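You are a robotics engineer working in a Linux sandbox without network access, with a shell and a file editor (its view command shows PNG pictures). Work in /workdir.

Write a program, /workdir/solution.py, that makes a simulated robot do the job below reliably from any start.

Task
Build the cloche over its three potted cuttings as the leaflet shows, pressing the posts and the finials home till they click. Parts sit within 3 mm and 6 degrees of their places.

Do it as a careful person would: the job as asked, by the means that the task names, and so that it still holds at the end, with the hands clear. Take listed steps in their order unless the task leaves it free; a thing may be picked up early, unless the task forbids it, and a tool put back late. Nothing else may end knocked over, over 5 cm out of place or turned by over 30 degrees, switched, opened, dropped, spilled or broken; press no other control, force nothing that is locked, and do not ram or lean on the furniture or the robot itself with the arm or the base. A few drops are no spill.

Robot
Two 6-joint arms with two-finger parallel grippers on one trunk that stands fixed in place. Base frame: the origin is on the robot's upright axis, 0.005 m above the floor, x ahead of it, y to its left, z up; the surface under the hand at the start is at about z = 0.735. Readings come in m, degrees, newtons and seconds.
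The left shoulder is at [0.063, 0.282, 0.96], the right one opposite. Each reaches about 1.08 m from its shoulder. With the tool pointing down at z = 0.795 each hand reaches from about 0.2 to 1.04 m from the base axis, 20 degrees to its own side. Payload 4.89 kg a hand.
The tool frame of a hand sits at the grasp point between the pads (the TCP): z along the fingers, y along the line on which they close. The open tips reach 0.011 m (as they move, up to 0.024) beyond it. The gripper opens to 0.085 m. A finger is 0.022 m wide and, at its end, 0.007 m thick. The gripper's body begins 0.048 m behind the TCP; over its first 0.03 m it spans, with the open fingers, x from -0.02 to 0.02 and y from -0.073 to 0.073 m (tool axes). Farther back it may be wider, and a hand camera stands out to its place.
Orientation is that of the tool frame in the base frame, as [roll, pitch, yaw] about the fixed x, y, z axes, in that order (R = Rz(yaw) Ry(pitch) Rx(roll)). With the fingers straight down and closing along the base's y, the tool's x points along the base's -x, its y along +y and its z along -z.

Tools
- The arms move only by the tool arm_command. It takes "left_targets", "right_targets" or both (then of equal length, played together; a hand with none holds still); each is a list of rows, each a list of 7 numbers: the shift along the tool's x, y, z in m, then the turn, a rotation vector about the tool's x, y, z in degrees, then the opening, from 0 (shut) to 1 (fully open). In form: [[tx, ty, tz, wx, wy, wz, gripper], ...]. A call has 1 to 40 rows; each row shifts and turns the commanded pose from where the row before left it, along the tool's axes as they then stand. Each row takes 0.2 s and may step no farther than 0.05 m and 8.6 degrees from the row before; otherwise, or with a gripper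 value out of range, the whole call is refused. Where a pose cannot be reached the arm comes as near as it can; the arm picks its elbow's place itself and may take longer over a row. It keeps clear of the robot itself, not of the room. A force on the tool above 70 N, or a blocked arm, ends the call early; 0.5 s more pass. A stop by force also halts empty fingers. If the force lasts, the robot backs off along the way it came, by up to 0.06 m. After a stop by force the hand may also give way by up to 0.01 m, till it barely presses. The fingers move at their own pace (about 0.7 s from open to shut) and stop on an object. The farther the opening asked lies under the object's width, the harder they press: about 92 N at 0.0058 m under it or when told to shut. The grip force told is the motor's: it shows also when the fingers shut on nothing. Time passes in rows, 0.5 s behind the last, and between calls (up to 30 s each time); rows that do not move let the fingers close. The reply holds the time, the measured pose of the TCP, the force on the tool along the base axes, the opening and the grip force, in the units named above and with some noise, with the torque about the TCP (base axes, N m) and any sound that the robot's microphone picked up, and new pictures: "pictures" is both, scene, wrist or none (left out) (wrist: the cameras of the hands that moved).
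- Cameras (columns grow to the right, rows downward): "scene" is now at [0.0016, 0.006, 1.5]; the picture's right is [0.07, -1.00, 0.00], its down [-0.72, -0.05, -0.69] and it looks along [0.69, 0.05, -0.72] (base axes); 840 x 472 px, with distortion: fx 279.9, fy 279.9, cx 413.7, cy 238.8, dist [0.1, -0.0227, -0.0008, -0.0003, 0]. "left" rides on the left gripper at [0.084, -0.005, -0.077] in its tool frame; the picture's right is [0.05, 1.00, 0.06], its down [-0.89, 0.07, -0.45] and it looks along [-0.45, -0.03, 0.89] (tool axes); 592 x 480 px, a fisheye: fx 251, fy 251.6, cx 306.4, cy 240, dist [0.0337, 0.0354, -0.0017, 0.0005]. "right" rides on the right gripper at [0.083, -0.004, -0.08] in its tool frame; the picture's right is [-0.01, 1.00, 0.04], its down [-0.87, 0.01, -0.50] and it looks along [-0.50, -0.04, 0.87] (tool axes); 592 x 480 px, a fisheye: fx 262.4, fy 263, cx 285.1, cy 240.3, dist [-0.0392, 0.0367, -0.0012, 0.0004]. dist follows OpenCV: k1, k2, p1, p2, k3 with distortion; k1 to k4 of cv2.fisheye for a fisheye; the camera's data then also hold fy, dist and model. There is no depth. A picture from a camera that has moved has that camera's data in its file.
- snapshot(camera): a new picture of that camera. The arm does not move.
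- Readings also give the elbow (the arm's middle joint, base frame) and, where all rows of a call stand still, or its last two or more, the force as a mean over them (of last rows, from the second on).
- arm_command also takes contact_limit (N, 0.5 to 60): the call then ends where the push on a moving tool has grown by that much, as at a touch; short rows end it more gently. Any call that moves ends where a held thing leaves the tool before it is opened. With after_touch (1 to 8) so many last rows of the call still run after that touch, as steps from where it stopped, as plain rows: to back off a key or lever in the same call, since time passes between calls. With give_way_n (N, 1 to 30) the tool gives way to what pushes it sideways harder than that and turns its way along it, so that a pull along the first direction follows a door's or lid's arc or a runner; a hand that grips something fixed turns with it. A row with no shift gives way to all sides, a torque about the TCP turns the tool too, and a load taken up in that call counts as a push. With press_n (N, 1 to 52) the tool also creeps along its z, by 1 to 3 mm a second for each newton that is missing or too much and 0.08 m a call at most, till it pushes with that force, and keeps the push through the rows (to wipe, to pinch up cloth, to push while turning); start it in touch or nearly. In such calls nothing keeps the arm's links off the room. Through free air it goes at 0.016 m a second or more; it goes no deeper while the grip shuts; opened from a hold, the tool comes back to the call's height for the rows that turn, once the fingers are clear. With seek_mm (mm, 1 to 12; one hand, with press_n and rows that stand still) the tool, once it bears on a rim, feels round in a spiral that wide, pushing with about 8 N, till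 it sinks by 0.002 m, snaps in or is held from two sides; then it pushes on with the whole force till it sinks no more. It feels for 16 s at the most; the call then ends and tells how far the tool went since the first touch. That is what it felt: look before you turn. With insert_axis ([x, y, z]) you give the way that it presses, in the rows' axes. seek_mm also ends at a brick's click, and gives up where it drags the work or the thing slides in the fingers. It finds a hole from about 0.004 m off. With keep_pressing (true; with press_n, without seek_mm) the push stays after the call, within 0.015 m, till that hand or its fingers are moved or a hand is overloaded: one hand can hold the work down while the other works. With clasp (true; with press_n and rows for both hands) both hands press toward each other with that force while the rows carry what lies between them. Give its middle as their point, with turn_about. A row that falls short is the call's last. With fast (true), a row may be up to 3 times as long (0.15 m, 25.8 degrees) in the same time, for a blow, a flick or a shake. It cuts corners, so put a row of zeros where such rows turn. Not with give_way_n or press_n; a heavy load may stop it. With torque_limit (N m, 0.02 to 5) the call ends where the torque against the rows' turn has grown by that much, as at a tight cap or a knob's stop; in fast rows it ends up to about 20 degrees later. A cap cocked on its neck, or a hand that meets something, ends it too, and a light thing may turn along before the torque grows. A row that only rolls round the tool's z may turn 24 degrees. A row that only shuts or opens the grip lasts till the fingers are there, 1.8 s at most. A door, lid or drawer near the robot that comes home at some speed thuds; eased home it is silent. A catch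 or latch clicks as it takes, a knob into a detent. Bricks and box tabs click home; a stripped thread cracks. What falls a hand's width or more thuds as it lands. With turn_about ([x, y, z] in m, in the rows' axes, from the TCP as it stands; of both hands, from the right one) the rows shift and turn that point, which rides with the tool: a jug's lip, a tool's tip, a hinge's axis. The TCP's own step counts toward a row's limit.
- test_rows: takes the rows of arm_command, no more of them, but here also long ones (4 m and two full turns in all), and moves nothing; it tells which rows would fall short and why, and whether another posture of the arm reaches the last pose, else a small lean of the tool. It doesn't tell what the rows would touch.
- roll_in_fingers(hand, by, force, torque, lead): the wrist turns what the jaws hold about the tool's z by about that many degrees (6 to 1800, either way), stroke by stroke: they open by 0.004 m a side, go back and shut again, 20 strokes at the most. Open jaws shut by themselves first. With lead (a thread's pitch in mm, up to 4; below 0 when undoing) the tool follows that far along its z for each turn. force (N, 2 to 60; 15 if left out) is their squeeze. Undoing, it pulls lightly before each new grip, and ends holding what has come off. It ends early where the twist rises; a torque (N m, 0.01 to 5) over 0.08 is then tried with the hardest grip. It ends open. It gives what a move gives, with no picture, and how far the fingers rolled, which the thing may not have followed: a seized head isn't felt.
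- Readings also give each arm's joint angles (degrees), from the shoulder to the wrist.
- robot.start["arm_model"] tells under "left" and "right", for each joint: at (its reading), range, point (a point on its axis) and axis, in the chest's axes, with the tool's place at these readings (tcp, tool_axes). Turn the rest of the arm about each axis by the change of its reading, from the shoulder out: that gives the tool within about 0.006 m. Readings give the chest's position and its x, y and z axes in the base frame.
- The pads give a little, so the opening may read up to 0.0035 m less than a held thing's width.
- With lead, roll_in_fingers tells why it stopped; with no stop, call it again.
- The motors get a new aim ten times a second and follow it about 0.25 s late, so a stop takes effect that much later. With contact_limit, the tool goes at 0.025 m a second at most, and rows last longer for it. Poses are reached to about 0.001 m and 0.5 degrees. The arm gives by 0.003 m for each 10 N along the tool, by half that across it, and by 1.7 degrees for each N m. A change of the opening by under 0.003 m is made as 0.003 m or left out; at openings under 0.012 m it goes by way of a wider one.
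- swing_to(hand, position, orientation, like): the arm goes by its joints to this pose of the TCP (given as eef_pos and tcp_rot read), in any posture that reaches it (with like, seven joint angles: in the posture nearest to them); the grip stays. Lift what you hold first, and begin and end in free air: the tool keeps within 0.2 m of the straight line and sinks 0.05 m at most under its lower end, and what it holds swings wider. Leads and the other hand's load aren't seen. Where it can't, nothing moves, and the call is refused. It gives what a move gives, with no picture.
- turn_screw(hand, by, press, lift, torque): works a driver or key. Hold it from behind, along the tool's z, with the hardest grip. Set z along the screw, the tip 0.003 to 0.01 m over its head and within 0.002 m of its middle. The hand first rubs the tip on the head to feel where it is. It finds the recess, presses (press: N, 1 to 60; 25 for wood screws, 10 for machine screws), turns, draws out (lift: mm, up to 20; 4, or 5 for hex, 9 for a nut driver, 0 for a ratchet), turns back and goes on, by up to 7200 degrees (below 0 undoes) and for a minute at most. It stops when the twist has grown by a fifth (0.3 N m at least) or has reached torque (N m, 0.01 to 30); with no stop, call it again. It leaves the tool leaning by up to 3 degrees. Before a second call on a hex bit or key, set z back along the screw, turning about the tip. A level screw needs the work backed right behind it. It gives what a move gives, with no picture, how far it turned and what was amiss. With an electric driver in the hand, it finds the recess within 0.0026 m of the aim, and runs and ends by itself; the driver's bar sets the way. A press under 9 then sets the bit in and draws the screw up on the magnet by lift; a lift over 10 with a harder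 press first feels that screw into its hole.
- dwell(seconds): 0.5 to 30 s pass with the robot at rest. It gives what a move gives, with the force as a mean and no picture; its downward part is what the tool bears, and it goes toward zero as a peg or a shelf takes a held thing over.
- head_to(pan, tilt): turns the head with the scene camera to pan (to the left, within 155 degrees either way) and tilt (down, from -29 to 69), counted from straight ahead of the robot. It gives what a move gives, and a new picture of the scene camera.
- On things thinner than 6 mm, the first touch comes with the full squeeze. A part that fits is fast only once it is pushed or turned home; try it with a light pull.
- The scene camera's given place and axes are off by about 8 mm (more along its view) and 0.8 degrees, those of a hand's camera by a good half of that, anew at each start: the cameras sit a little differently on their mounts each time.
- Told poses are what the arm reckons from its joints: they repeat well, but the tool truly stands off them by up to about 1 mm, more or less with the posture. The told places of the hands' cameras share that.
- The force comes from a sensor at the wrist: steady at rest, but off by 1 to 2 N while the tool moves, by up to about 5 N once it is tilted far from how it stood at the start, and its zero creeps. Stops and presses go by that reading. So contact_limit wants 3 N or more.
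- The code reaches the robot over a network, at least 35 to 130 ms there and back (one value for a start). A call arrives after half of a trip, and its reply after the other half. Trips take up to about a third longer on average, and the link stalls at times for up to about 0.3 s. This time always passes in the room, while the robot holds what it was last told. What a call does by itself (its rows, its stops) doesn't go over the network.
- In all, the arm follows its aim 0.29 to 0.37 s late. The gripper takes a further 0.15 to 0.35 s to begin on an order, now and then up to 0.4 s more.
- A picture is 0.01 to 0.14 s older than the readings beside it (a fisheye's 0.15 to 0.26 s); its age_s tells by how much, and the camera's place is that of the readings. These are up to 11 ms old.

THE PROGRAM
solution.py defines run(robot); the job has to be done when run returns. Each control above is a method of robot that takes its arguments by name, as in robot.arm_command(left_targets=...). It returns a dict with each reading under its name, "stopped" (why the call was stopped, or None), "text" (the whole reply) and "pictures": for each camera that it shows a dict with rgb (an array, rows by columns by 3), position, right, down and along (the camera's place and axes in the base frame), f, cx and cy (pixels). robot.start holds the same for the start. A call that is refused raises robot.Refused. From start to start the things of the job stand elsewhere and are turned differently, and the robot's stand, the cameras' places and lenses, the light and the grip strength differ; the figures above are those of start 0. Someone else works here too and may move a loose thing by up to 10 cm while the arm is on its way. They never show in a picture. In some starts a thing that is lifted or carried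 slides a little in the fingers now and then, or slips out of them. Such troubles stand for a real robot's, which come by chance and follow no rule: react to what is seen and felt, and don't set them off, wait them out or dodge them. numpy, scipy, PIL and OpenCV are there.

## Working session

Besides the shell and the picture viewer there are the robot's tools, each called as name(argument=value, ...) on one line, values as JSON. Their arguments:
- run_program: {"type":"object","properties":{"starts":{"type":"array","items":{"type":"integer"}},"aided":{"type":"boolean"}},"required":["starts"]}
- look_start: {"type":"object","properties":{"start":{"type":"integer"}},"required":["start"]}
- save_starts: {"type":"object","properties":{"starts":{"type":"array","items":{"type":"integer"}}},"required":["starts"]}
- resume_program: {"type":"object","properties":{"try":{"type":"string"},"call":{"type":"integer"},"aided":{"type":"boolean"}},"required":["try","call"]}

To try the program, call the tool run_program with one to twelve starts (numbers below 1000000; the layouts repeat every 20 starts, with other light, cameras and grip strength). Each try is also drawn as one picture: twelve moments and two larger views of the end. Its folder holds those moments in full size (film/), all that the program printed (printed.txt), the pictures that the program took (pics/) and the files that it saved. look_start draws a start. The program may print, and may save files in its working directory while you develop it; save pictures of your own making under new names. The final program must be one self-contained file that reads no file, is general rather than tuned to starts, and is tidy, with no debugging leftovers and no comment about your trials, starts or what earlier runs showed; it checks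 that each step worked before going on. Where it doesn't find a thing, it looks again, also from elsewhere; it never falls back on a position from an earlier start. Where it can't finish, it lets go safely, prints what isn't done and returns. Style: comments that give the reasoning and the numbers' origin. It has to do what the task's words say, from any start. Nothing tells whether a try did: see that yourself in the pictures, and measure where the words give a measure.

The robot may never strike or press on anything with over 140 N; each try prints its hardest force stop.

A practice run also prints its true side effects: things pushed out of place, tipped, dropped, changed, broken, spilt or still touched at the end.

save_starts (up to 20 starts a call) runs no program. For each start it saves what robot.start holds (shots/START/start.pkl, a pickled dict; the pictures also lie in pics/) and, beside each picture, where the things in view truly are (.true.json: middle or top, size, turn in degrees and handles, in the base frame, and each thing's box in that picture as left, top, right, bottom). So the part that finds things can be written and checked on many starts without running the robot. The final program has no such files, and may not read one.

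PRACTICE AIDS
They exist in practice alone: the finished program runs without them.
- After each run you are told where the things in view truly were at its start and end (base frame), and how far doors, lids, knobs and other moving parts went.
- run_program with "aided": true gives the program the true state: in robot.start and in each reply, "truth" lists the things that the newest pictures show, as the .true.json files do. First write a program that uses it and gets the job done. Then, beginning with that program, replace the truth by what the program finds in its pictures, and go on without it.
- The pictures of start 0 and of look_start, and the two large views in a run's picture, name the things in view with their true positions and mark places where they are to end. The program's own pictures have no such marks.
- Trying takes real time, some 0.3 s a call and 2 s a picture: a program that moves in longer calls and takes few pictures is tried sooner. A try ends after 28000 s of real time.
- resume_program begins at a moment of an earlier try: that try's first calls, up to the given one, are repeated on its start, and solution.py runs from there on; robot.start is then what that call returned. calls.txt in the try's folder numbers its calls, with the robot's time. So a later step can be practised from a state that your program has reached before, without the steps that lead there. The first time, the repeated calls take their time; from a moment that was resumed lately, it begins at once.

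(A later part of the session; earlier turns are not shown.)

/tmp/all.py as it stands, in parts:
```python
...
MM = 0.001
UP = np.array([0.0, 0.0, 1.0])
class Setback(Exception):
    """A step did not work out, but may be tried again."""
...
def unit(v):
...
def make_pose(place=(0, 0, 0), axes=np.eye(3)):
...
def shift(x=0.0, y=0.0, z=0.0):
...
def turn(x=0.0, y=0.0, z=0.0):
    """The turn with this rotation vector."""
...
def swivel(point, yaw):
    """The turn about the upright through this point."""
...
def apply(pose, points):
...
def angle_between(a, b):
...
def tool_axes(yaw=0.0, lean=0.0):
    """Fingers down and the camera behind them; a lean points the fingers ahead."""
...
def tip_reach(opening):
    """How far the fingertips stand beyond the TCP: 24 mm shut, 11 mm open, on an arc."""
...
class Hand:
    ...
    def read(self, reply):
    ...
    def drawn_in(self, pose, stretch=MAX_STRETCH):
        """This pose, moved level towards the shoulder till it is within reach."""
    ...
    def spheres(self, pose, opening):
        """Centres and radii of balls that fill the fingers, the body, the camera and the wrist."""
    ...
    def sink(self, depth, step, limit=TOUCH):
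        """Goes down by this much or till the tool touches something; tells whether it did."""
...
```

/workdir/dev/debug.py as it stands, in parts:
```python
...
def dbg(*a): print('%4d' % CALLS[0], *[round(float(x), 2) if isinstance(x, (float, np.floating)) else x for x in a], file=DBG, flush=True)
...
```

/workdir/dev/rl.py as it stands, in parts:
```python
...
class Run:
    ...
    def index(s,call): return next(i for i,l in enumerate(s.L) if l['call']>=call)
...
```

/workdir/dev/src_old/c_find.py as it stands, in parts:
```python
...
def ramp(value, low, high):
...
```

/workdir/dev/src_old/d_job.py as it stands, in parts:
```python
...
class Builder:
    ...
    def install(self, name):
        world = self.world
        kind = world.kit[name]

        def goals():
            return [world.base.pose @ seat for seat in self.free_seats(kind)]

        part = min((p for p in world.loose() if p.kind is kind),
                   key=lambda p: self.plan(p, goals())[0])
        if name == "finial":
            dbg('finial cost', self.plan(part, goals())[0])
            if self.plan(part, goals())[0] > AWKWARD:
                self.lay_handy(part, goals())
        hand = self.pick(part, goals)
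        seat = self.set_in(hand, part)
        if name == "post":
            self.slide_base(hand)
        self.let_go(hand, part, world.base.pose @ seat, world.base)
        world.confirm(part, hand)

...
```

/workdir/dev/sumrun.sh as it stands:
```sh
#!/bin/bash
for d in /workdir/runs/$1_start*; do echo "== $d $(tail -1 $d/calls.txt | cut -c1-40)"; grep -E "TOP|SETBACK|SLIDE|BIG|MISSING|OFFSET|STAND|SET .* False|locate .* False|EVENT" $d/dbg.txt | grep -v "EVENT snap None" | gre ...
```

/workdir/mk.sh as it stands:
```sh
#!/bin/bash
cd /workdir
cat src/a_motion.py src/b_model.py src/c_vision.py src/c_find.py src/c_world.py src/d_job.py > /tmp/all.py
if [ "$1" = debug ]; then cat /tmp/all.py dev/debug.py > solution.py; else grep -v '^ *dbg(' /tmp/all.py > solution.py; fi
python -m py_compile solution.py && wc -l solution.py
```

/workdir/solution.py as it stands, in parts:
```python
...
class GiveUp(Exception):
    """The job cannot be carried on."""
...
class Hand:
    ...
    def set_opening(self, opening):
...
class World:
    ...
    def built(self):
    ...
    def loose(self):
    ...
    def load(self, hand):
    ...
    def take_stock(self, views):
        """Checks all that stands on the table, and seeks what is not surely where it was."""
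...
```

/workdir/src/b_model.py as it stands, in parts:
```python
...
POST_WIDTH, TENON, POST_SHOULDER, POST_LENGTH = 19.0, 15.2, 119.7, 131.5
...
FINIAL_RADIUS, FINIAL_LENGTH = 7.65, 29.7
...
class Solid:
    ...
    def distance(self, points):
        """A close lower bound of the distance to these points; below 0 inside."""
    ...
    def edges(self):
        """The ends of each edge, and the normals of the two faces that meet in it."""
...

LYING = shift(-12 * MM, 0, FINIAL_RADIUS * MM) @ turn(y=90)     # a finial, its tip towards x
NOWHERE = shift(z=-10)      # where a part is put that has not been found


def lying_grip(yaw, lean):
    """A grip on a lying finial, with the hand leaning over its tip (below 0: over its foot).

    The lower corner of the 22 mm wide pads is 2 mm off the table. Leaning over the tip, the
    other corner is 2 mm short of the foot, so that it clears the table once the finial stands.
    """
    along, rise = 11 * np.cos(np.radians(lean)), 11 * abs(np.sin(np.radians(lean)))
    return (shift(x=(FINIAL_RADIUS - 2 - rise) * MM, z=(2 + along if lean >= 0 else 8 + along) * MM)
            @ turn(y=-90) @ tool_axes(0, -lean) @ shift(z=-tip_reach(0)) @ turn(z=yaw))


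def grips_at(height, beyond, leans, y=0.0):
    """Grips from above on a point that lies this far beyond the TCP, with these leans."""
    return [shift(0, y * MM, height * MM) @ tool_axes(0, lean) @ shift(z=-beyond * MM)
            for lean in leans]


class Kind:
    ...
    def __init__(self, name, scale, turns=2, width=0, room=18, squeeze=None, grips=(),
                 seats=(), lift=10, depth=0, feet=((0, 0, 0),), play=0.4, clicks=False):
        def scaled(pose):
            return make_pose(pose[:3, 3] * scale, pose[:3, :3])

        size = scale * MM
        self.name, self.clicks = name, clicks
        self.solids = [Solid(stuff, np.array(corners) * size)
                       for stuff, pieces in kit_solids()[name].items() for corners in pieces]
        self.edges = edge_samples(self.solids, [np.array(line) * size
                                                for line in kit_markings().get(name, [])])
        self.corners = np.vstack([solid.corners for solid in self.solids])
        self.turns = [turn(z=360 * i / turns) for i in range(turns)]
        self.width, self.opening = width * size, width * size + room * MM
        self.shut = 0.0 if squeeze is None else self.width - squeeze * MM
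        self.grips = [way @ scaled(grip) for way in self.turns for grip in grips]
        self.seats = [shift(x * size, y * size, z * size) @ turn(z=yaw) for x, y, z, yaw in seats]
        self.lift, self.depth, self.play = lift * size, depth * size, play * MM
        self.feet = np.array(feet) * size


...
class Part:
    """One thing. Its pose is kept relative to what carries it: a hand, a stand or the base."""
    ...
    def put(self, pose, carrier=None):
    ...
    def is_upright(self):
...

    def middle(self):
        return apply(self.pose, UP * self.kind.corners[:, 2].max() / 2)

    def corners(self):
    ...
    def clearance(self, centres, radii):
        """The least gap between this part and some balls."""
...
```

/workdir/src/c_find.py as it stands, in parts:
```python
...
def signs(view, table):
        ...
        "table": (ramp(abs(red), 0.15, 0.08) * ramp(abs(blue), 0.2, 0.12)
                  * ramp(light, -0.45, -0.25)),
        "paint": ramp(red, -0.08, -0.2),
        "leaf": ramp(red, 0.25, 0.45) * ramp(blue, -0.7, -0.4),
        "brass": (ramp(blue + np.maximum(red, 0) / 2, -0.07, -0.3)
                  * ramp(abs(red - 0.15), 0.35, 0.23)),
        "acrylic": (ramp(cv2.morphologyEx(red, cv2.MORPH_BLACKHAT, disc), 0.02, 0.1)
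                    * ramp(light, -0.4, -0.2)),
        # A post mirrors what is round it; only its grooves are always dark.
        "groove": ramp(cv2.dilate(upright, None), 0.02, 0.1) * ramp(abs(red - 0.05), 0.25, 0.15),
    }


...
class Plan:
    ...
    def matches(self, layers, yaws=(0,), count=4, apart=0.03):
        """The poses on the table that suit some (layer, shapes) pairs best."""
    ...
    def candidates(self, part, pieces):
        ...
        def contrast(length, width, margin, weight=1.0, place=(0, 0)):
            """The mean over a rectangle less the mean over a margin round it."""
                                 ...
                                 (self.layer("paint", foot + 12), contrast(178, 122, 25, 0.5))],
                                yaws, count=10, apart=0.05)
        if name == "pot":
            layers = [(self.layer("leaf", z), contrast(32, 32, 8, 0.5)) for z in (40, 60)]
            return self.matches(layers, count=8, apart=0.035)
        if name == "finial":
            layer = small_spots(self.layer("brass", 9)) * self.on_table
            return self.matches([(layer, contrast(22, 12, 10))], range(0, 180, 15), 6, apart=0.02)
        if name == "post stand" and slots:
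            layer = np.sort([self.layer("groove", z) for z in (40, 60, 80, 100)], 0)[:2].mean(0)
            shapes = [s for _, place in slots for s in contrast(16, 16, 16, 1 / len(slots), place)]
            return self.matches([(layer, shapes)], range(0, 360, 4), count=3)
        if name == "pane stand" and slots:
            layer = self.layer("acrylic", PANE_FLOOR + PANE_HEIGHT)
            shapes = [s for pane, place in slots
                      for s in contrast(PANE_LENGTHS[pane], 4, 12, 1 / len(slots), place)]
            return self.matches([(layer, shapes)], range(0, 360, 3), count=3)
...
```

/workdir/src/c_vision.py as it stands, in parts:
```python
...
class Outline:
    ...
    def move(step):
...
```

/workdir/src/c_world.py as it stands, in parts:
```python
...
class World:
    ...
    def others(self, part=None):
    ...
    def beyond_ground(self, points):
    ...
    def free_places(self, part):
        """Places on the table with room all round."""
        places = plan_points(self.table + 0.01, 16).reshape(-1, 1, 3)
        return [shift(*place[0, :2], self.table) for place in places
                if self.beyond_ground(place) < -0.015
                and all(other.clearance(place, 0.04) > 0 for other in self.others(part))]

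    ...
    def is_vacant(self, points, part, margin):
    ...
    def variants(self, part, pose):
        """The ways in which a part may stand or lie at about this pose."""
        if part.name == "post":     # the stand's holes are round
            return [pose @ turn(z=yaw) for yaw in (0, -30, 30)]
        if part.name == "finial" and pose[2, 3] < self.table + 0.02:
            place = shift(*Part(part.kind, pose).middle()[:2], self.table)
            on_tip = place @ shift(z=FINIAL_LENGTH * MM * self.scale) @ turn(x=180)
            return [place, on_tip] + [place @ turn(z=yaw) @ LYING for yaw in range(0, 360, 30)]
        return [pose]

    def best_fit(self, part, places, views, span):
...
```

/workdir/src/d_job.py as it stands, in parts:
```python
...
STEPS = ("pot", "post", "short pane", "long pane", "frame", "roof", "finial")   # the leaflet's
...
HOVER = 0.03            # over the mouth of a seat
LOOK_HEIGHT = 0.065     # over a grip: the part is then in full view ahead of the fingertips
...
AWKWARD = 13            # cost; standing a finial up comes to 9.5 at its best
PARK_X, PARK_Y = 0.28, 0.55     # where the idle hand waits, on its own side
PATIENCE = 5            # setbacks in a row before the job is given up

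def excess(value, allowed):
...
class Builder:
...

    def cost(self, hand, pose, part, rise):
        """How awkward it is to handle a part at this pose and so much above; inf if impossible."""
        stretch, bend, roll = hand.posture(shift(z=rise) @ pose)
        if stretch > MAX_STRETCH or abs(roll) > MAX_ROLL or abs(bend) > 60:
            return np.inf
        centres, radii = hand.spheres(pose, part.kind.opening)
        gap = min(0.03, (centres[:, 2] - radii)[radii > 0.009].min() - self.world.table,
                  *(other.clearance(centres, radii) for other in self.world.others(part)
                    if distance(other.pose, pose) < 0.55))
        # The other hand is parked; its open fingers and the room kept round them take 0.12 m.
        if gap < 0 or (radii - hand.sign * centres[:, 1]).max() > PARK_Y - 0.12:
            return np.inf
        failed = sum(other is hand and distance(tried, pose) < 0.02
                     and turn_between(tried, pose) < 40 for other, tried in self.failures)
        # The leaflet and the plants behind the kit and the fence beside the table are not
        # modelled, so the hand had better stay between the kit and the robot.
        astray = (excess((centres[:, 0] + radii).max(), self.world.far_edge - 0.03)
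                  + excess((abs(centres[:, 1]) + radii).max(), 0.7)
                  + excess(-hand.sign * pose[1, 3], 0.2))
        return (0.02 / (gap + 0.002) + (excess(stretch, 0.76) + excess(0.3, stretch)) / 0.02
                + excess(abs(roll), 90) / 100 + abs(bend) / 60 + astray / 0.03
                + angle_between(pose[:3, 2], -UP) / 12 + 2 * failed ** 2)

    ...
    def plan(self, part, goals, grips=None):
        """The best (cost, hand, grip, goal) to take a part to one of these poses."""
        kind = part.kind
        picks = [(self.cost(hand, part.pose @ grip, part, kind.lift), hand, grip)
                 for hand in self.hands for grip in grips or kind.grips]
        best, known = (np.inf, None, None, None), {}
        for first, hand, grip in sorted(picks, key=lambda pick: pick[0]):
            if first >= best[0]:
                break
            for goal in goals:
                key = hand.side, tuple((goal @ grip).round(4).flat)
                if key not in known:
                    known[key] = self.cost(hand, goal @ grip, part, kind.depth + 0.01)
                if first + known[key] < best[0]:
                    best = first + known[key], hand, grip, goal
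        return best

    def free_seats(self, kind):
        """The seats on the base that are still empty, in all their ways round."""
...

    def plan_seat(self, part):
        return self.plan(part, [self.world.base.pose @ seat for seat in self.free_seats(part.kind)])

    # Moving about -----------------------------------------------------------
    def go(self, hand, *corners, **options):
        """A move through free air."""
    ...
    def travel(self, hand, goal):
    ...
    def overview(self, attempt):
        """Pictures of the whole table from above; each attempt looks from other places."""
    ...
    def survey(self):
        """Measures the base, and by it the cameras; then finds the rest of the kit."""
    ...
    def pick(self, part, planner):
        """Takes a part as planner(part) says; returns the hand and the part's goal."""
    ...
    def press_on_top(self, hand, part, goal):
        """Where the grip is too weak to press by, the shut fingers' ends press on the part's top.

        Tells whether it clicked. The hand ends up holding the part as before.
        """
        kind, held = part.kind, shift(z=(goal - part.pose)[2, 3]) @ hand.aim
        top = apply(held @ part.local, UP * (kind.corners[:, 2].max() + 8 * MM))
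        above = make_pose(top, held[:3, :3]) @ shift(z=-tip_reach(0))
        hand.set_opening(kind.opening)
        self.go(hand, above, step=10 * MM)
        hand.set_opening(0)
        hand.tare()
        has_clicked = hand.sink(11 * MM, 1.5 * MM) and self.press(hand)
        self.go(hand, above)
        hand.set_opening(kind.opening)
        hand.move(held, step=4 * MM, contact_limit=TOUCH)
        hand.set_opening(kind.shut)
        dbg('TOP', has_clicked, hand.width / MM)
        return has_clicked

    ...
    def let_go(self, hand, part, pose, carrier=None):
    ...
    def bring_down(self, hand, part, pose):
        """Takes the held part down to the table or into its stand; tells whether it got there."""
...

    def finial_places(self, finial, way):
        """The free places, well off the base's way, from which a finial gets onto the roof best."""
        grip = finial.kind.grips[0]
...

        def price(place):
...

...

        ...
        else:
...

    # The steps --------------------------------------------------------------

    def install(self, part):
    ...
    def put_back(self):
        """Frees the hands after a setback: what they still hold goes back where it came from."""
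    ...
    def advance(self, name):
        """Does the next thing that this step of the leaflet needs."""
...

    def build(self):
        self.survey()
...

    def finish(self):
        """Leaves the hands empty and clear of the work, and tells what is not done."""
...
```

View /tmp/m.png

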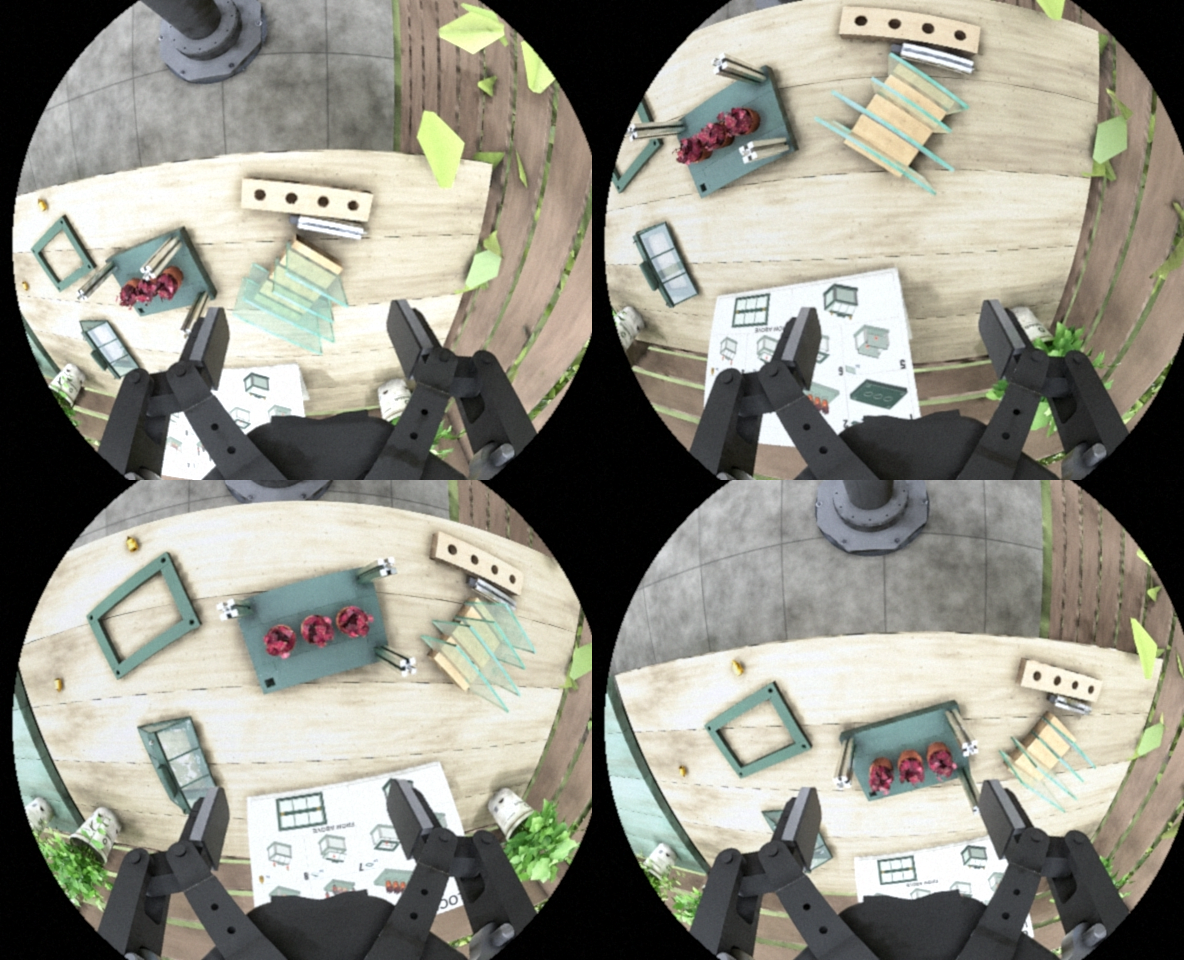

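```bash
cd /workdir && cat runs/022_start103/printed.txt; ls runs/022_start103; grep -h -B6 -A16 "left the tool" runs/0{15,17,19,21}_start*/dbg.txt | grep -E "grip |EVENT|stock finial|finial cost" | cut -c1-170
```

```text
Setback: the left arm was stopped: stopped in row 5 (left hand): the held thing left the tool; the commanded pose is now the measured one.
Setback: the finial is not to be seen.
Setback: the finial is not to be seen.
Setback: the finial is not to be seen.
Setback: the finial is not to be seen.
Setback: the finial is not to be seen.
Giving up: the finial is not to be seen.
Not built in: finial.
calls.txt
film
film.png
pics
printed.txt
solution.py
 349 finial cost 11.7
 356 grip finial right 15.0 82.0 [-0.   0.2 -0. ] [ 0.  -0.   0.1] posture 0.52 -25 -125 lean 30
 358 EVENT thud stopped in row 25 (right hand): the held thing left the tool; the commanded pose is now the measured one
 380 stock finial [ 832.3 -322.5  739.8] 0.61 err [-13.4   4.6   0.2] yaw 27.4 tilt 90 BIG
 380 stock finial [ 717.3 -442.7  739.8] 0.7 err [ 0.7 -0.8  0.2] yaw -1.6 tilt 90
  70 grip pot left 40.7 67.9 [ 0.   0.6 -0. ] [0.2 0.1 0. ] posture 0.55 0 147 lean 0
  71 EVENT None stopped in row 2 (left hand): the held thing left the tool; the commanded pose is now the measured one
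 115 grip pot left 40.7 23.4 [-0.   0.3 -0. ] [ 0.3  0.1 -0. ] posture 0.55 -0 148 lean 0
 116 EVENT None stopped in row 3 (left hand): the held thing left the tool; the commanded pose is now the measured one
 157 EVENT None stopped in row 1 (left hand): the held thing left the tool; the commanded pose is now the measured one
 158 grip pot left 41.0 18.2 [ 0.   1.1 -0. ] [0.2 0.  0. ] posture 0.55 0 148 lean 0
 159 EVENT None stopped in row 3 (left hand): the held thing left the tool; the commanded pose is now the measured one
 264 grip pot left 40.7 78.5 [-0.   0.4 -0. ] [-0.1  0.1  0. ] posture 0.71 -0 31 lean 0
 265 EVENT None stopped in row 3 (left hand): the held thing left the tool; the commanded pose is now the measured one
 363 EVENT None stopped in row 1 (left hand): the held thing left the tool; the commanded pose is now the measured one
 364 grip pot left 40.7 8.4 [-0.   0.4 -0. ] [-0.1  0.   0. ] posture 0.71 -0 16 lean 0
 365 EVENT None stopped in row 1 (left hand): the held thing left the tool; the commanded pose is now the measured one
 393 stock finial [ 586.  -490.8  741.7] 0.71 err [-0.3  1.5  1.3] yaw -0.4 tilt 90
 393 stock finial [ 486.9 -508.1  741.7] 0.69 err [0.8 2.  1.3] yaw 1.3 tilt 90
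 373 finial cost 10.12
 380 grip finial right 14.8 52.5 [-0.  -0.4 -0. ] [-0.2 -0.  -0.2] posture 0.73 33 -41 lean 45
 382 EVENT thud stopped in row 25 (right hand): the held thing left the tool; the commanded pose is now the measured one
 404 stock finial [ 619.7 -189.5  752.4] 0.59 err [-0.2 -0.5  0.6] yaw -1.2 tilt 90
 404 stock finial [558.8  91.9 752.4] 0.51 err [ 1.5 -0.5  0.6] yaw 4.3 tilt 90
 424 grip finial right 15.2 65.8 [ 0.   0.1 -0. ] [-0.1 -0.  -0.1] posture 0.52 30 94 lean 30
 442 grip finial right 15.2 66.1 [ 0.  -0.1 -0. ] [-0.2 -0.  -0. ] posture 0.47 -0 -3 lean 0
 444 EVENT None stopped in row 5 (right hand): the held thing left the tool; the commanded pose is now the measured one
 466 stock finial [657.6 -80.4 937.4] 0.6 err [-0.6  0.4  0.6] yaw -0.1 tilt 0
 466 stock finial [ 606.6 -369.7  750.1] 0.63 err [0.4 0.5 0.9] yaw -2.1 tilt 90
 122 EVENT snap None
 132 grip post left 19.6 23.3 [ 0.  -0.2 -0. ] [ 0.2 -0.   0. ] posture 0.36 -0 20 lean 0
 134 EVENT None stopped in row 5 (left hand): the held thing left the tool; the commanded pose is now the measured one
 155 stock finial [ 571.9 -317.6  742.4] 0.72 err [ 0.6 -0.6  1.6] yaw 2.2 tilt 90
 155 stock finial [ 441.4 -194.5  742.4] 0.74 err [ 0.5 -1.   1.6] yaw 0.9 tilt 90
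 387 grip finial right 15.2 78.5 [-0.   0.1 -0. ] [-0.  0. -0.] posture 0.64 0 -21 lean 0
 397 finial cost 9.91
 403 grip finial right 15.2 78.6 [-0.  -0.3 -0. ] [-0.   0.  -0.1] posture 0.43 24 52 lean 30
 405 EVENT thud stopped in row 7 (right hand): the held thing left the tool; the commanded pose is now the measured one
 427 stock finial [781.9 408.4 742.5] 0.65 err [ 0.4 -1.3  0.5] yaw -2.9 tilt 90
 427 stock finial [559.7 -75.6 742.5] 0.78 err [ 0.4 -0.1  0.5] yaw 0.7 tilt 90
 273 grip long pane left 4.0 18.3 [-0.  -0.1 -0. ] [-0.1  0.  -0.1] posture 0.63 0 74 lean 0
 274 EVENT None stopped in row 4 (left hand): the held thing left the tool; the commanded pose is now the measured one
 275 EVENT None stopped in row 3 (left hand): the held thing left the tool; the commanded pose is now the measured one
 295 stock finial [ 632.3 -407.9  739.9] 0.73 err [-1.1 -0.1  1.1] yaw 1.9 tilt 90
 295 stock finial [ 776.3 -316.3  739.9] 0.74 err [0.3 0.4 1.1] yaw -0.2 tilt 90
```

```bash
cd /workdir && cp -r src /tmp/src_v2 && python - <<'EOF'
def sub(p,*pairs):
    s=open(p).read()
    for a,b in pairs:
        assert s.count(a)==1,(p,a,s.count(a)); s=s.replace(a,b)
    open(p,'w').write(s)
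s=open('src/b_model.py').read()
old=s[s.index('def lying_grip(yaw, lean):'):s.index('def grips_at(')]
sub('src/b_model.py',(old,''),
('''LYING = shift(-12 * MM, 0, FINIAL_RADIUS * MM) @ turn(y=90)     # a finial, its tip towards x
''',''),
('''        self.feet = np.array(feet) * size
''','''        self.feet, self.height = np.array(feet) * size, self.corners[:, 2].max()
        self.lying = shift(-self.height / 2, 0, self.width / 2) @ turn(y=90)    # its top towards x

    def lying_grips(self, leans):
        """Grips on the lying part, with the hand leaning over its top (below 0: over its foot).

        The lower corner of the 22 mm wide pads is 2 mm off the table. Their other corner is
        at least 2 mm short of the foot, so that it clears the table once the part stands.
        """
        grips, start = [], max(2 * MM, self.height - 0.05)
        for lean in leans:
            along, rise = 0.011 * np.cos(np.radians(lean)), 0.011 * abs(np.sin(np.radians(lean)))
            tips = shift(self.width / 2 - 2 * MM - rise, 0, start + along + 6 * MM * (lean < 0))
            grips += [tips @ turn(y=-90) @ tool_axes(0, -lean) @ shift(z=-tip_reach(0))
                      @ turn(z=yaw) for yaw in (0, 180)]
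        return grips
'''),
("UP * self.kind.corners[:, 2].max() / 2","UP * self.kind.height / 2"),
('''    def middle(self):''','''    def grips(self):
        """The grips by which it can be set upright."""
        return self.kind.grips if self.is_upright() else self.kind.lying_grips((30, 45, 60))

    def middle(self):'''))
sub('src/c_find.py',
('''        # A post mirrors what is round it; only its grooves are always dark.
''','''        # A post mirrors what is round it: lying, the sky. Standing, it shows by its dark grooves.
        "sky": ramp(blue, 0.04, 0.14) * ramp(red, -0.2, -0.12),
'''),
('''        if name == "post stand" and slots:''','''        if name == "post":
            layer = self.layer("sky", POST_WIDTH) * self.on_table
            return self.matches([(layer, contrast(110, POST_WIDTH, 12))], yaws, apart=0.06)
        if name == "post stand" and slots:'''))
s=open('src/c_world.py').read()
old=s[s.index('        if part.name == "post":     # the stand'):s.index('        return [pose]\n')]
sub('src/c_world.py',(old,'''        kind = part.kind
        if part.name == "post":
            # On the bare table it lies, either way round. In a round hole it may have any turn.
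            pose = pose @ kind.lying if pose[2, 3] < self.table + MM else pose
            return [swivel(Part(kind, pose).middle(), yaw) @ pose
                    for yaw in ((0, -30, 30) if pose[2, 2] > 0.7 else (0, 180))]
        if part.name == "finial" and pose[2, 3] < self.table + 0.02:
            place = shift(*Part(kind, pose).middle()[:2], self.table)
            return ([place, place @ shift(z=kind.height) @ turn(x=180)]
                    + [place @ turn(z=yaw) @ kind.lying for yaw in range(0, 360, 30)])
'''),
('''        return [shift(*place[0, :2], self.table) for place in places
                if self.beyond_ground(place) < -0.015
                and all(other.clearance(place, 0.04) > 0 for other in self.others(part))]''',
'''        return [shift(*place[0, :2], self.table) for place in places
                if self.beyond_ground(place) < -part.kind.height / 2
                and self.is_vacant(place, part, part.kind.height / 2 + 0.025)]'''))
s=open('src/d_job.py').read()
old=s[s.index('    def finial_places('):s.index('    # The steps ---')]
sub('src/d_job.py',(old,'''    def handy_places(self, part, way):
        """The free places from which a part gets to its seat best.

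        They lie well off the base's way, and well inside the table's edges in case it falls.
        """
        grip = part.kind.grips[0]
        onward = [min(50, *(self.cost(hand, way[-1] @ seat @ grip, part, HOVER)
                            for seat in self.free_seats(part.kind))) for hand in self.hands]

        def price(place):
            return (min(self.cost(hand, place @ grip, part, HOVER) + more
                        for hand, more in zip(self.hands, onward))
                    + excess(0.26, min(distance(place, pose) for pose in way)) / 0.01
                    + excess(self.world.beyond_ground(place[:3, 3]), -0.1) / 0.02)

        places = sorted(self.world.free_places(part), key=price)[:6]
        return [place @ turn(z=yaw) for place in places for yaw in range(0, 360, 30)
                if price(place) < price(places[0]) + 3]

    def move_over(self, part, places, grips):
        hand, goal = self.pick(part, lambda _: self.plan(part, places, grips))
        if not self.bring_down(hand, part, goal):
            raise Setback(f"the {part.name} does not come down on the table")
        self.let_go(hand, part, goal)

    def draw_out(self, part):
        """Draws a lying part into the open, with the shut fingertips bearing on it."""
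        def room(way):
            """The gaps that open along a way, less those that close and any that is off the table."""
            steps = [apply(shift(*t * way) @ part.pose, part.kind.edges[:, 0]) for t in range(5)]
            gaps = np.array([min(0.04, 0.04 - self.world.beyond_ground(points),
                                 *(other.clearance(points, 0) for other in self.world.others(part)))
                             for points in steps])
            return gaps.sum() + 20 * gaps.min()

        way = 4 * max((0.012 * turn(z=yaw)[:3, 0] for yaw in range(0, 360, 15)), key=room)
        top = shift(*part.middle() + part.kind.width / 2 * UP)
        touches = [(hand, top @ tool_axes(yaw, lean) @ shift(z=-tip_reach(0)))
                   for hand in self.hands for yaw in range(0, 360, 15) for lean in (0, 20, 40)]
        costs = [self.cost(hand, pose, part, HOVER, opening=0) for hand, pose in touches]
        if min(costs) < np.inf:
            hand, pose = touches[np.argmin(costs)]
            hand.opening = 0
            self.travel(hand, shift(z=HOVER) @ pose)
            if hand.sink(HOVER + 3 * MM, 2 * MM, 8):
                dbg('DRAW', way / MM, hand.force, (hand.pose - pose)[:3, 3] / MM)
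                hand.move(shift(*way) @ hand.aim, step=4 * MM, contact_limit=15)
                dbg('DRAWN', hand.force, (hand.pose - pose)[:3, 3] / MM)
            self.go(hand, hand.drawn_in(shift(z=HOVER) @ hand.aim))

    def lay_handy(self, part, way):
        """Lays a part where a hand has room to lean over it."""
        def price(pose):
            return min(self.cost(hand, pose @ grip, part, LOOK_HEIGHT)
                       for hand in self.hands for grip in part.kind.lying_grips([45])[1:])

        places, grips = self.handy_places(part, way), None
        if not part.is_upright():
            places = sorted((place @ part.kind.lying for place in places), key=price)[:8]
            grips = part.kind.lying_grips(range(-45, 31, 15))
            if self.plan(part, places, grips)[0] == np.inf:
                self.draw_out(part)
                raise Setback(f"the fingers had no room beside the {part.name}")
        self.move_over(part, places, grips)

    def stand_up(self, part):
        """Sets a lying part upright, or first lays it where that is easier.

        A post goes straight into its socket. A finial is stood on the table, since only
        a grip from above can press it home.
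        """
        way, is_finial = [self.world.base.pose], part.name == "finial"
        goals = self.handy_places(part, way) if is_finial else self.goals(part)
        dbg('stand cost', part.name, self.plan(part, goals)[0])
        if self.plan(part, goals)[0] >= (np.inf if part.is_laid_handy else AWKWARD):
            self.lay_handy(part, way)
        elif is_finial:
            self.move_over(part, goals, None)
        else:
            self.install(part)

'''),
('''    def cost(self, hand, pose, part, rise):''','''    def cost(self, hand, pose, part, rise, opening=None):'''),
("hand.spheres(pose, part.kind.opening)","hand.spheres(pose, part.kind.opening if opening is None else opening)"),
("for grip in grips or kind.grips]","for grip in grips or part.grips()]"),
('''    def plan_seat(self, part):
        return self.plan(part, [self.world.base.pose @ seat for seat in self.free_seats(part.kind)])
''','''    def goals(self, part):
        return [self.world.base.pose @ seat for seat in self.free_seats(part.kind)]

    def plan_seat(self, part):
        return self.plan(part, self.goals(part))
'''),
('''        top = apply(held @ part.local, UP * (kind.corners[:, 2].max() + 8 * MM))
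        above = make_pose(top, held[:3, :3]) @ shift(z=-tip_reach(0))
''','''        top = apply(held @ part.local, UP * (kind.height + 8 * MM))
        # Leaning by over 20 degrees, the fingers' ends would slide off.
        lean, axis = angle_between(held[:3, 2], -UP), unit(np.cross(UP, held[:3, 2]))
        steeper = turn(*excess(lean, 20) * axis) @ held
        above = make_pose(top, steeper[:3, :3]) @ shift(z=-tip_reach(0))
'''))
EOF
grep -n "haunts" src/*.py
```

```text
src/b_model.py:214:        self.haunts = []    # (pose, carrier): where it may be if it is lost from the hand
src/c_world.py:134:            if self.best_fit(part, part.haunts + on_table, plan.views, 9):
src/d_job.py:212:        stand, part.haunts = part.carrier, [(part.pose, part.carrier)]
src/d_job.py:332:        part.haunts[1:] = [(goal, None if kind.clicks else world.base)]
src/d_job.py:517:            part.haunts = [(part.pose, base)]
src/d_job.py:528:                self.bring_down(hand, part, part.haunts[0][0])
src/d_job.py:529:                self.let_go(hand, part, *part.haunts[0])
src/d_job.py:541:        crowded = [finial for finial in self.crowding(way, 0.075) if not finial.haunts]
```

```bash
cd /workdir && cat > /tmp/sub.py <<'EOF'
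def sub(p,*pairs):
    s=open(p).read()
    for a,b in pairs:
        assert s.count(a)==1,(p,a,s.count(a)); s=s.replace(a,b)
    open(p,'w').write(s)
def between(p,a,b):
    s=open(p).read(); return s[s.index(a):s.index(b)]
EOF
cp /tmp/sub.py dev/sub.py; python - <<'EOF'
exec(open('dev/sub.py').read())
sub('src/b_model.py',('''lost from the hand
''','''lost from the hand
        self.is_laid_handy = False
'''))
J='src/d_job.py'
sub(J,('''        stand, part.haunts = part.carrier, [(part.pose, part.carrier)]
''','''        stand, part.haunts, part.is_laid_handy = part.carrier, [(part.pose, part.carrier)], False
'''),
('''        self.move_over(part, places, grips)

''','''        self.move_over(part, places, grips)
        part.is_laid_handy = True

'''),
("self.move_over(part, goals, None)","self.move_over(part, goals)"),
("def move_over(self, part, places, grips):","def move_over(self, part, places, grips=None):"),
("if not finial.haunts]","if not finial.is_laid_handy]"),
("PATIENCE = 5            # setbacks in a row before the job is given up","PATIENCE = 9            # tries for one part; a fallen one may take four where all goes well"),
(between(J,'    def build(self):','    def finish(self):'),'''    def add(self, name):
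        """Builds one more part in, and maps the table anew after each setback."""
        done, setbacks, trouble = len(self.world.built()), 0, None
        for _ in range(PATIENCE):
            try:
                if trouble is not None:
                    self.put_back()
                    self.world.take_stock(self.overview(setbacks - 1))
                    trouble = None
                if len(self.world.built()) == done:     # else it has slipped into its seat
                    self.advance(name)
            except Setback as setback:
                print(f"Setback: {setback}.")
                setbacks, trouble = setbacks + 1, setback
            if trouble is None and len(self.world.built()) > done:
                return
        raise GiveUp(trouble or f"the {name} does not get to its seat")

    def build(self):
        self.survey()
        for name in STEPS:
            while self.free_seats(self.world.kit[name]):
                self.add(name)

'''))
EOF
cat > dev/drop2.py <<'EOF'

def _drops(b):
    b.survey(); w = b.world; rng = np.random.default_rng(int(w.base.pose[0, 3] * 1e5))
    for k in range(4):
        part = min([p for p in w.loose() if p.name == 'post'], key=lambda p: b.plan_seat(p)[0])
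        if k:
            hand, goal = b.pick(part, b.plan_seat)
            spots = sorted(w.free_places(w.parts[8]), key=lambda p: distance(p, part.pose) + distance(p, goal))[:12]
            spot = spots[rng.integers(len(spots))] @ shift(z=0.03)
            pose = make_pose(spot[:3, 3], (turn(*rng.normal(0, 5, 2), 0) @ part.pose)[:3, :3]) @ inv(part.local)
            b.travel(hand, hand.drawn_in(shift(z=0.03) @ pose))
            hand.set_opening(0.06); part.put(NOWHERE); dbg('DROP')
            V = b.overview(0); T = {}
            for v in V:
                for t in v.truth: T[t['name'], tuple(np.round(t['centre'], 2))] = t
            for t in T.values():
                if t['tilt'] > 1 and 'finial' not in t['name']: dbg('FALLEN', t['name'], t['centre'], 'h %.0f' % ((t['centre'][2] - w.table) * 1e3), 'tilt', t['tilt'], 'yaw', t['yaw'])
            w.take_stock(V)
        b.add('post')
Builder.build = _drops
EOF
sed -i 's/TOP|SETBACK/TOP|DRAW|DROP|FALLEN|stand cost post|SETBACK/' dev/sumrun.sh
./mk.sh debug; cat dev/drop2.py >> solution.py; cd dev; cat > t_100.py <<'EOF'
from rl import *
import json
d='/workdir/runs/022_start100/pics/'
print(json.load(open(d+'228_left.json')))
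EOF
python t_100.py
```

```text
1782 solution.py
{'position': [0.4964, 0.3539, 1.1174], 'right': [-0.0028, 0.9987, 0.0509], 'down': [0.9096, -0.0186, 0.4149], 'along': [0.4153, 0.0476, -0.9084], 'f': 257.1, 'cx': 308.5, 'cy': 243.5, 'fy': 257.7, 'dist': [-0.0267, 0.0383, -0.0004, 0.0008], 'model': 'fisheye', 'age_s': 0.177}
```

run_program(starts=[40,22,25,32], aided=true)

```text
start 40: the program ran to its end; ended at 932 s after 333 calls; force stops 0; side effects: cl pot broken; picture: runs/024_start40/film.png
truly, at the start (base frame, m): cloche base middle [0.727, 0.09, 0.747], turned -74.0 degrees; potted coleus cutting middle [0.866, 0.036, 0.776], turned -39.0 degrees; potted coleus cutting middle [0.569, 0.085, 0.776], turned -111.0 degrees; potted coleus cutting middle [0.865, -0.049, 0.776], turned -126.0 degrees; short acrylic pane middle [0.693, 0.383, 0.793], turned 55.0 degrees; short acrylic pane middle [0.72, 0.364, 0.793], turned 55.0 degrees; long acrylic pane middle [0.748, 0.345, 0.793], turned 55.0 degrees; long acrylic pane middle [0.775, 0.326, 0.793], turned 55.0 degrees; cloche top frame middle [0.685, -0.192, 0.742], turned -68.0 degrees; cloche roof middle [0.952, -0.165, 0.773], turned -172.0 degrees; grooved post middle [0.602, 0.443, 0.806], turned 163.0 degrees; grooved post middle [0.596, 0.396, 0.806], turned 167.0 degrees; grooved post middle [0.589, 0.35, 0.806], turned -126.0 degrees; grooved post middle [0.582, 0.304, 0.806], turned 105.0 degrees; brass finial middle [0.557, -0.197, 0.742], turned -154.0 degrees; brass finial middle [0.777, -0.431, 0.742], turned -10.0 degrees
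truly, at the end (base frame, m): cloche base middle [0.725, 0.091, 0.747], turned -74.0 degrees; potted coleus cutting middle [0.868, 0.033, 0.776], turned -39.0 degrees; potted coleus cutting middle [-1.184, -15.587, -60.014], turned -40.0 degrees; potted coleus cutting middle [0.865, -0.049, 0.776], turned -126.0 degrees; short acrylic pane middle [0.693, 0.383, 0.793], turned 55.0 degrees; short acrylic pane middle [0.72, 0.364, 0.793], turned 55.0 degrees; long acrylic pane middle [0.748, 0.345, 0.793], turned 55.0 degrees; long acrylic pane middle [0.775, 0.326, 0.793], turned 55.0 degrees; cloche top frame middle [0.685, -0.192, 0.742], turned -68.0 degrees; cloche roof middle [0.952, -0.165, 0.773], turned -172.0 degrees; grooved post middle [0.614, 0.128, 0.744], turned 94.0 degrees; grooved post middle [0.649, 0.157, 0.809], turned 16.0 degrees; grooved post middle [0.847, 0.056, 0.758], turned -164.0 degrees; grooved post middle [0.694, -0.005, 0.809], turned 106.0 degrees; brass finial middle [0.557, -0.197, 0.742], turned -154.0 degrees; brass finial middle [0.777, -0.431, 0.742], turned -10.0 degrees
Setback: the post is not to be seen.
Setback: the post is not to be seen.
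Setback: the post is not to be seen.
Setback: the fingers had no room beside the post.
Setback: the fingers had no room beside the post.
Setback: the fingers had no room beside the post.
Setback: the fingers had no room beside the post.
Setback: the fingers had no room beside the post.
Setback: the fingers had no room beside the post.
Giving up: the fingers had no room beside the post.
Not built in: pot, pot, pot, post, post, short pane, short pane, long pane, long pane, frame, roof, finial, finial.

start 22: the program ran to its end; ended at 385 s after 177 calls; force stops 0; side effects: none; picture: runs/024_start22/film.png
truly, at the start (base frame, m): cloche base middle [0.69, 0.075, 0.746], turned -70.0 degrees; potted coleus cutting middle [0.527, 0.167, 0.777], turned 39.0 degrees; potted coleus cutting middle [0.815, 0.054, 0.777], turned -98.0 degrees; potted coleus cutting middle [0.517, 0.091, 0.777], turned -38.0 degrees; short acrylic pane middle [0.667, 0.284, 0.794], turned 109.0 degrees; short acrylic pane middle [0.7, 0.296, 0.794], turned 109.0 degrees; long acrylic pane middle [0.733, 0.307, 0.794], turned 109.0 degrees; long acrylic pane middle [0.766, 0.318, 0.794], turned 109.0 degrees; cloche top frame middle [0.643, -0.184, 0.74], turned -81.0 degrees; cloche roof middle [0.84, -0.139, 0.773], turned -95.0 degrees; grooved post middle [0.509, 0.387, 0.807], turned 41.0 degrees; grooved post middle [0.51, 0.339, 0.807], turned -1.0 degrees; grooved post middle [0.512, 0.29, 0.807], turned -85.0 degrees; grooved post middle [0.513, 0.242, 0.807], turned -47.0 degrees; brass finial middle [0.784, -0.329, 0.741], turned -61.0 degrees; brass finial middle [0.633, -0.393, 0.741], turned 85.0 degrees
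truly, at the end (base frame, m): cloche base middle [0.69, 0.074, 0.746], turned -70.0 degrees; potted coleus cutting middle [0.527, 0.167, 0.777], turned 39.0 degrees; potted coleus cutting middle [0.815, 0.054, 0.777], turned -98.0 degrees; potted coleus cutting middle [0.517, 0.091, 0.777], turned -38.0 degrees; short acrylic pane middle [0.667, 0.284, 0.794], turned 109.0 degrees; short acrylic pane middle [0.7, 0.296, 0.794], turned 109.0 degrees; long acrylic pane middle [0.733, 0.307, 0.794], turned 109.0 degrees; long acrylic pane middle [0.766, 0.318, 0.794], turned 109.0 degrees; cloche top frame middle [0.643, -0.184, 0.74], turned -81.0 degrees; cloche roof middle [0.84, -0.139, 0.773], turned -95.0 degrees; grooved post middle [0.609, 0.212, 0.8], turned 39.0 degrees; grooved post middle [0.606, 0.136, 0.81], turned -70.0 degrees; grooved post middle [0.665, -0.028, 0.81], turned 20.0 degrees; grooved post middle [0.715, 0.176, 0.81], turned 110.0 degrees; brass finial middle [0.784, -0.329, 0.741], turned -61.0 degrees; brass finial middle [0.633, -0.393, 0.741], turned 85.0 degrees
Traceback (most recent call last):
  File "solution.py", line 1780, in run
    try: _run(robot)
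         ~~~~^^^^^^^
  File "solution.py", line 1725, in run
    builder.build()
    ~~~~~~~~~~~~~^^
  File "solution.py", line 1787, in _drops
    part = min([p for p in w.loose() if p.name == 'post'], key=lambda p: b.plan_seat(p)[0])
ValueError: min() iterable argument is empty

start 25: the program ran to its end; ended at 812 s after 308 calls; force stops 0; side effects: none; picture: runs/024_start25/film.png
truly, at the start (base frame, m): cloche base middle [0.651, 0.129, 0.751], turned 4.0 degrees; potted coleus cutting middle [0.484, 0.111, 0.782], turned -85.0 degrees; potted coleus cutting middle [0.839, 0.043, 0.782], turned 114.0 degrees; potted coleus cutting middle [0.672, -0.04, 0.782], turned 47.0 degrees; short acrylic pane middle [0.668, 0.364, 0.799], turned 100.0 degrees; short acrylic pane middle [0.702, 0.37, 0.799], turned 100.0 degrees; long acrylic pane middle [0.737, 0.376, 0.799], turned 100.0 degrees; long acrylic pane middle [0.772, 0.382, 0.799], turned 100.0 degrees; cloche top frame middle [0.556, -0.173, 0.745], turned -88.0 degrees; cloche roof middle [0.817, -0.202, 0.778], turned 100.0 degrees; grooved post middle [0.533, 0.444, 0.813], turned 113.0 degrees; grooved post middle [0.533, 0.395, 0.813], turned -38.0 degrees; grooved post middle [0.532, 0.346, 0.813], turned -165.0 degrees; grooved post middle [0.532, 0.298, 0.813], turned 34.0 degrees; brass finial middle [0.559, -0.35, 0.746], turned -28.0 degrees; brass finial middle [0.659, -0.122, 0.746], turned -146.0 degrees
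truly, at the end (base frame, m): cloche base middle [0.651, 0.129, 0.751], turned 4.0 degrees; potted coleus cutting middle [0.481, 0.114, 0.782], turned -85.0 degrees; potted coleus cutting middle [0.839, 0.043, 0.782], turned 114.0 degrees; potted coleus cutting middle [0.672, -0.04, 0.782], turned 47.0 degrees; short acrylic pane middle [0.668, 0.364, 0.799], turned 100.0 degrees; short acrylic pane middle [0.702, 0.37, 0.799], turned 100.0 degrees; long acrylic pane middle [0.737, 0.376, 0.799], turned 100.0 degrees; long acrylic pane middle [0.772, 0.382, 0.799], turned 100.0 degrees; cloche top frame middle [0.556, -0.173, 0.745], turned -88.0 degrees; cloche roof middle [0.817, -0.202, 0.778], turned 100.0 degrees; grooved post middle [0.559, 0.182, 0.816], turned 94.0 degrees; grooved post middle [0.733, 0.248, 0.806], turned -36.0 degrees; grooved post middle [0.735, 0.193, 0.816], turned -176.0 degrees; grooved post middle [0.509, 0.116, 0.748], turned 65.0 degrees; brass finial middle [0.559, -0.35, 0.746], turned -28.0 degrees; brass finial middle [0.659, -0.122, 0.746], turned -146.0 degrees
Setback: the post is not to be seen.
Setback: the post is not to be seen.
Setback: the post is not to be seen.
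Setback: the post is not to be seen.
Setback: the post is not to be seen.
Setback: the post is not to be seen.
Setback: the post is not to be seen.
Setback: the post is not to be seen.
Setback: the post is not to be seen.
Giving up: the post is not to be seen.
Not built in: pot, pot, pot, post, post, short pane, short pane, long pane, long pane, frame, roof, finial, finial.

start 32: the program ran to its end; ended at 880 s after 337 calls; force stops 0; side effects: none; picture: runs/024_start32/film.png
truly, at the start (base frame, m): cloche base middle [0.618, 0.07, 0.756], turned -107.0 degrees; potted coleus cutting middle [0.469, 0.191, 0.785], turned -83.0 degrees; potted coleus cutting middle [0.49, 0.083, 0.785], turned 95.0 degrees; potted coleus cutting middle [0.795, 0.049, 0.785], turned -117.0 degrees; short acrylic pane middle [0.627, 0.294, 0.802], turned 115.0 degrees; short acrylic pane middle [0.658, 0.308, 0.802], turned 115.0 degrees; long acrylic pane middle [0.688, 0.322, 0.802], turned 115.0 degrees; long acrylic pane middle [0.718, 0.335, 0.802], turned 115.0 degrees; cloche top frame middle [0.496, -0.141, 0.751], turned -95.0 degrees; cloche roof middle [0.689, -0.182, 0.782], turned 1.0 degrees; grooved post middle [0.595, 0.461, 0.815], turned 70.0 degrees; grooved post middle [0.563, 0.427, 0.815], turned -120.0 degrees; grooved post middle [0.531, 0.394, 0.815], turned -22.0 degrees; grooved post middle [0.499, 0.361, 0.815], turned 41.0 degrees; brass finial middle [0.713, -0.318, 0.752], turned 68.0 degrees; brass finial middle [0.615, -0.291, 0.752], turned -10.0 degrees
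truly, at the end (base frame, m): cloche base middle [0.619, 0.069, 0.756], turned -107.0 degrees; potted coleus cutting middle [0.469, 0.191, 0.785], turned -83.0 degrees; potted coleus cutting middle [0.49, 0.083, 0.785], turned 95.0 degrees; potted coleus cutting middle [0.795, 0.049, 0.785], turned -117.0 degrees; short acrylic pane middle [0.627, 0.294, 0.802], turned 115.0 degrees; short acrylic pane middle [0.658, 0.308, 0.802], turned 115.0 degrees; long acrylic pane middle [0.688, 0.322, 0.802], turned 115.0 degrees; long acrylic pane middle [0.718, 0.335, 0.802], turned 115.0 degrees; cloche top frame middle [0.496, -0.141, 0.751], turned -95.0 degrees; cloche roof middle [0.689, -0.182, 0.782], turned 1.0 degrees; grooved post middle [0.723, 0.056, 0.754], turned -8.0 degrees; grooved post middle [0.516, 0.279, 0.754], turned -119.0 degrees; grooved post middle [0.542, 0.006, 0.817], turned -107.0 degrees; grooved post middle [0.59, 0.165, 0.817], turned 73.0 degrees; brass finial middle [0.713, -0.318, 0.752], turned 68.0 degrees; brass finial middle [0.615, -0.291, 0.752], turned -10.0 degrees
Setback: the fingers had no room beside the post.
Setback: the fingers had no room beside the post.
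Setback: the fingers had no room beside the post.
Setback: the fingers had no room beside the post.
Setback: the fingers had no room beside the post.
Setback: the fingers had no room beside the post.
Setback: the fingers had no room beside the post.
Setback: the fingers had no room beside the post.
Setback: the fingers had no room beside the post.
Giving up: the fingers had no room beside the post.
Not built in: pot, pot, pot, post, post, short pane, short pane, long pane, long pane, frame, roof, finial, finial.
```

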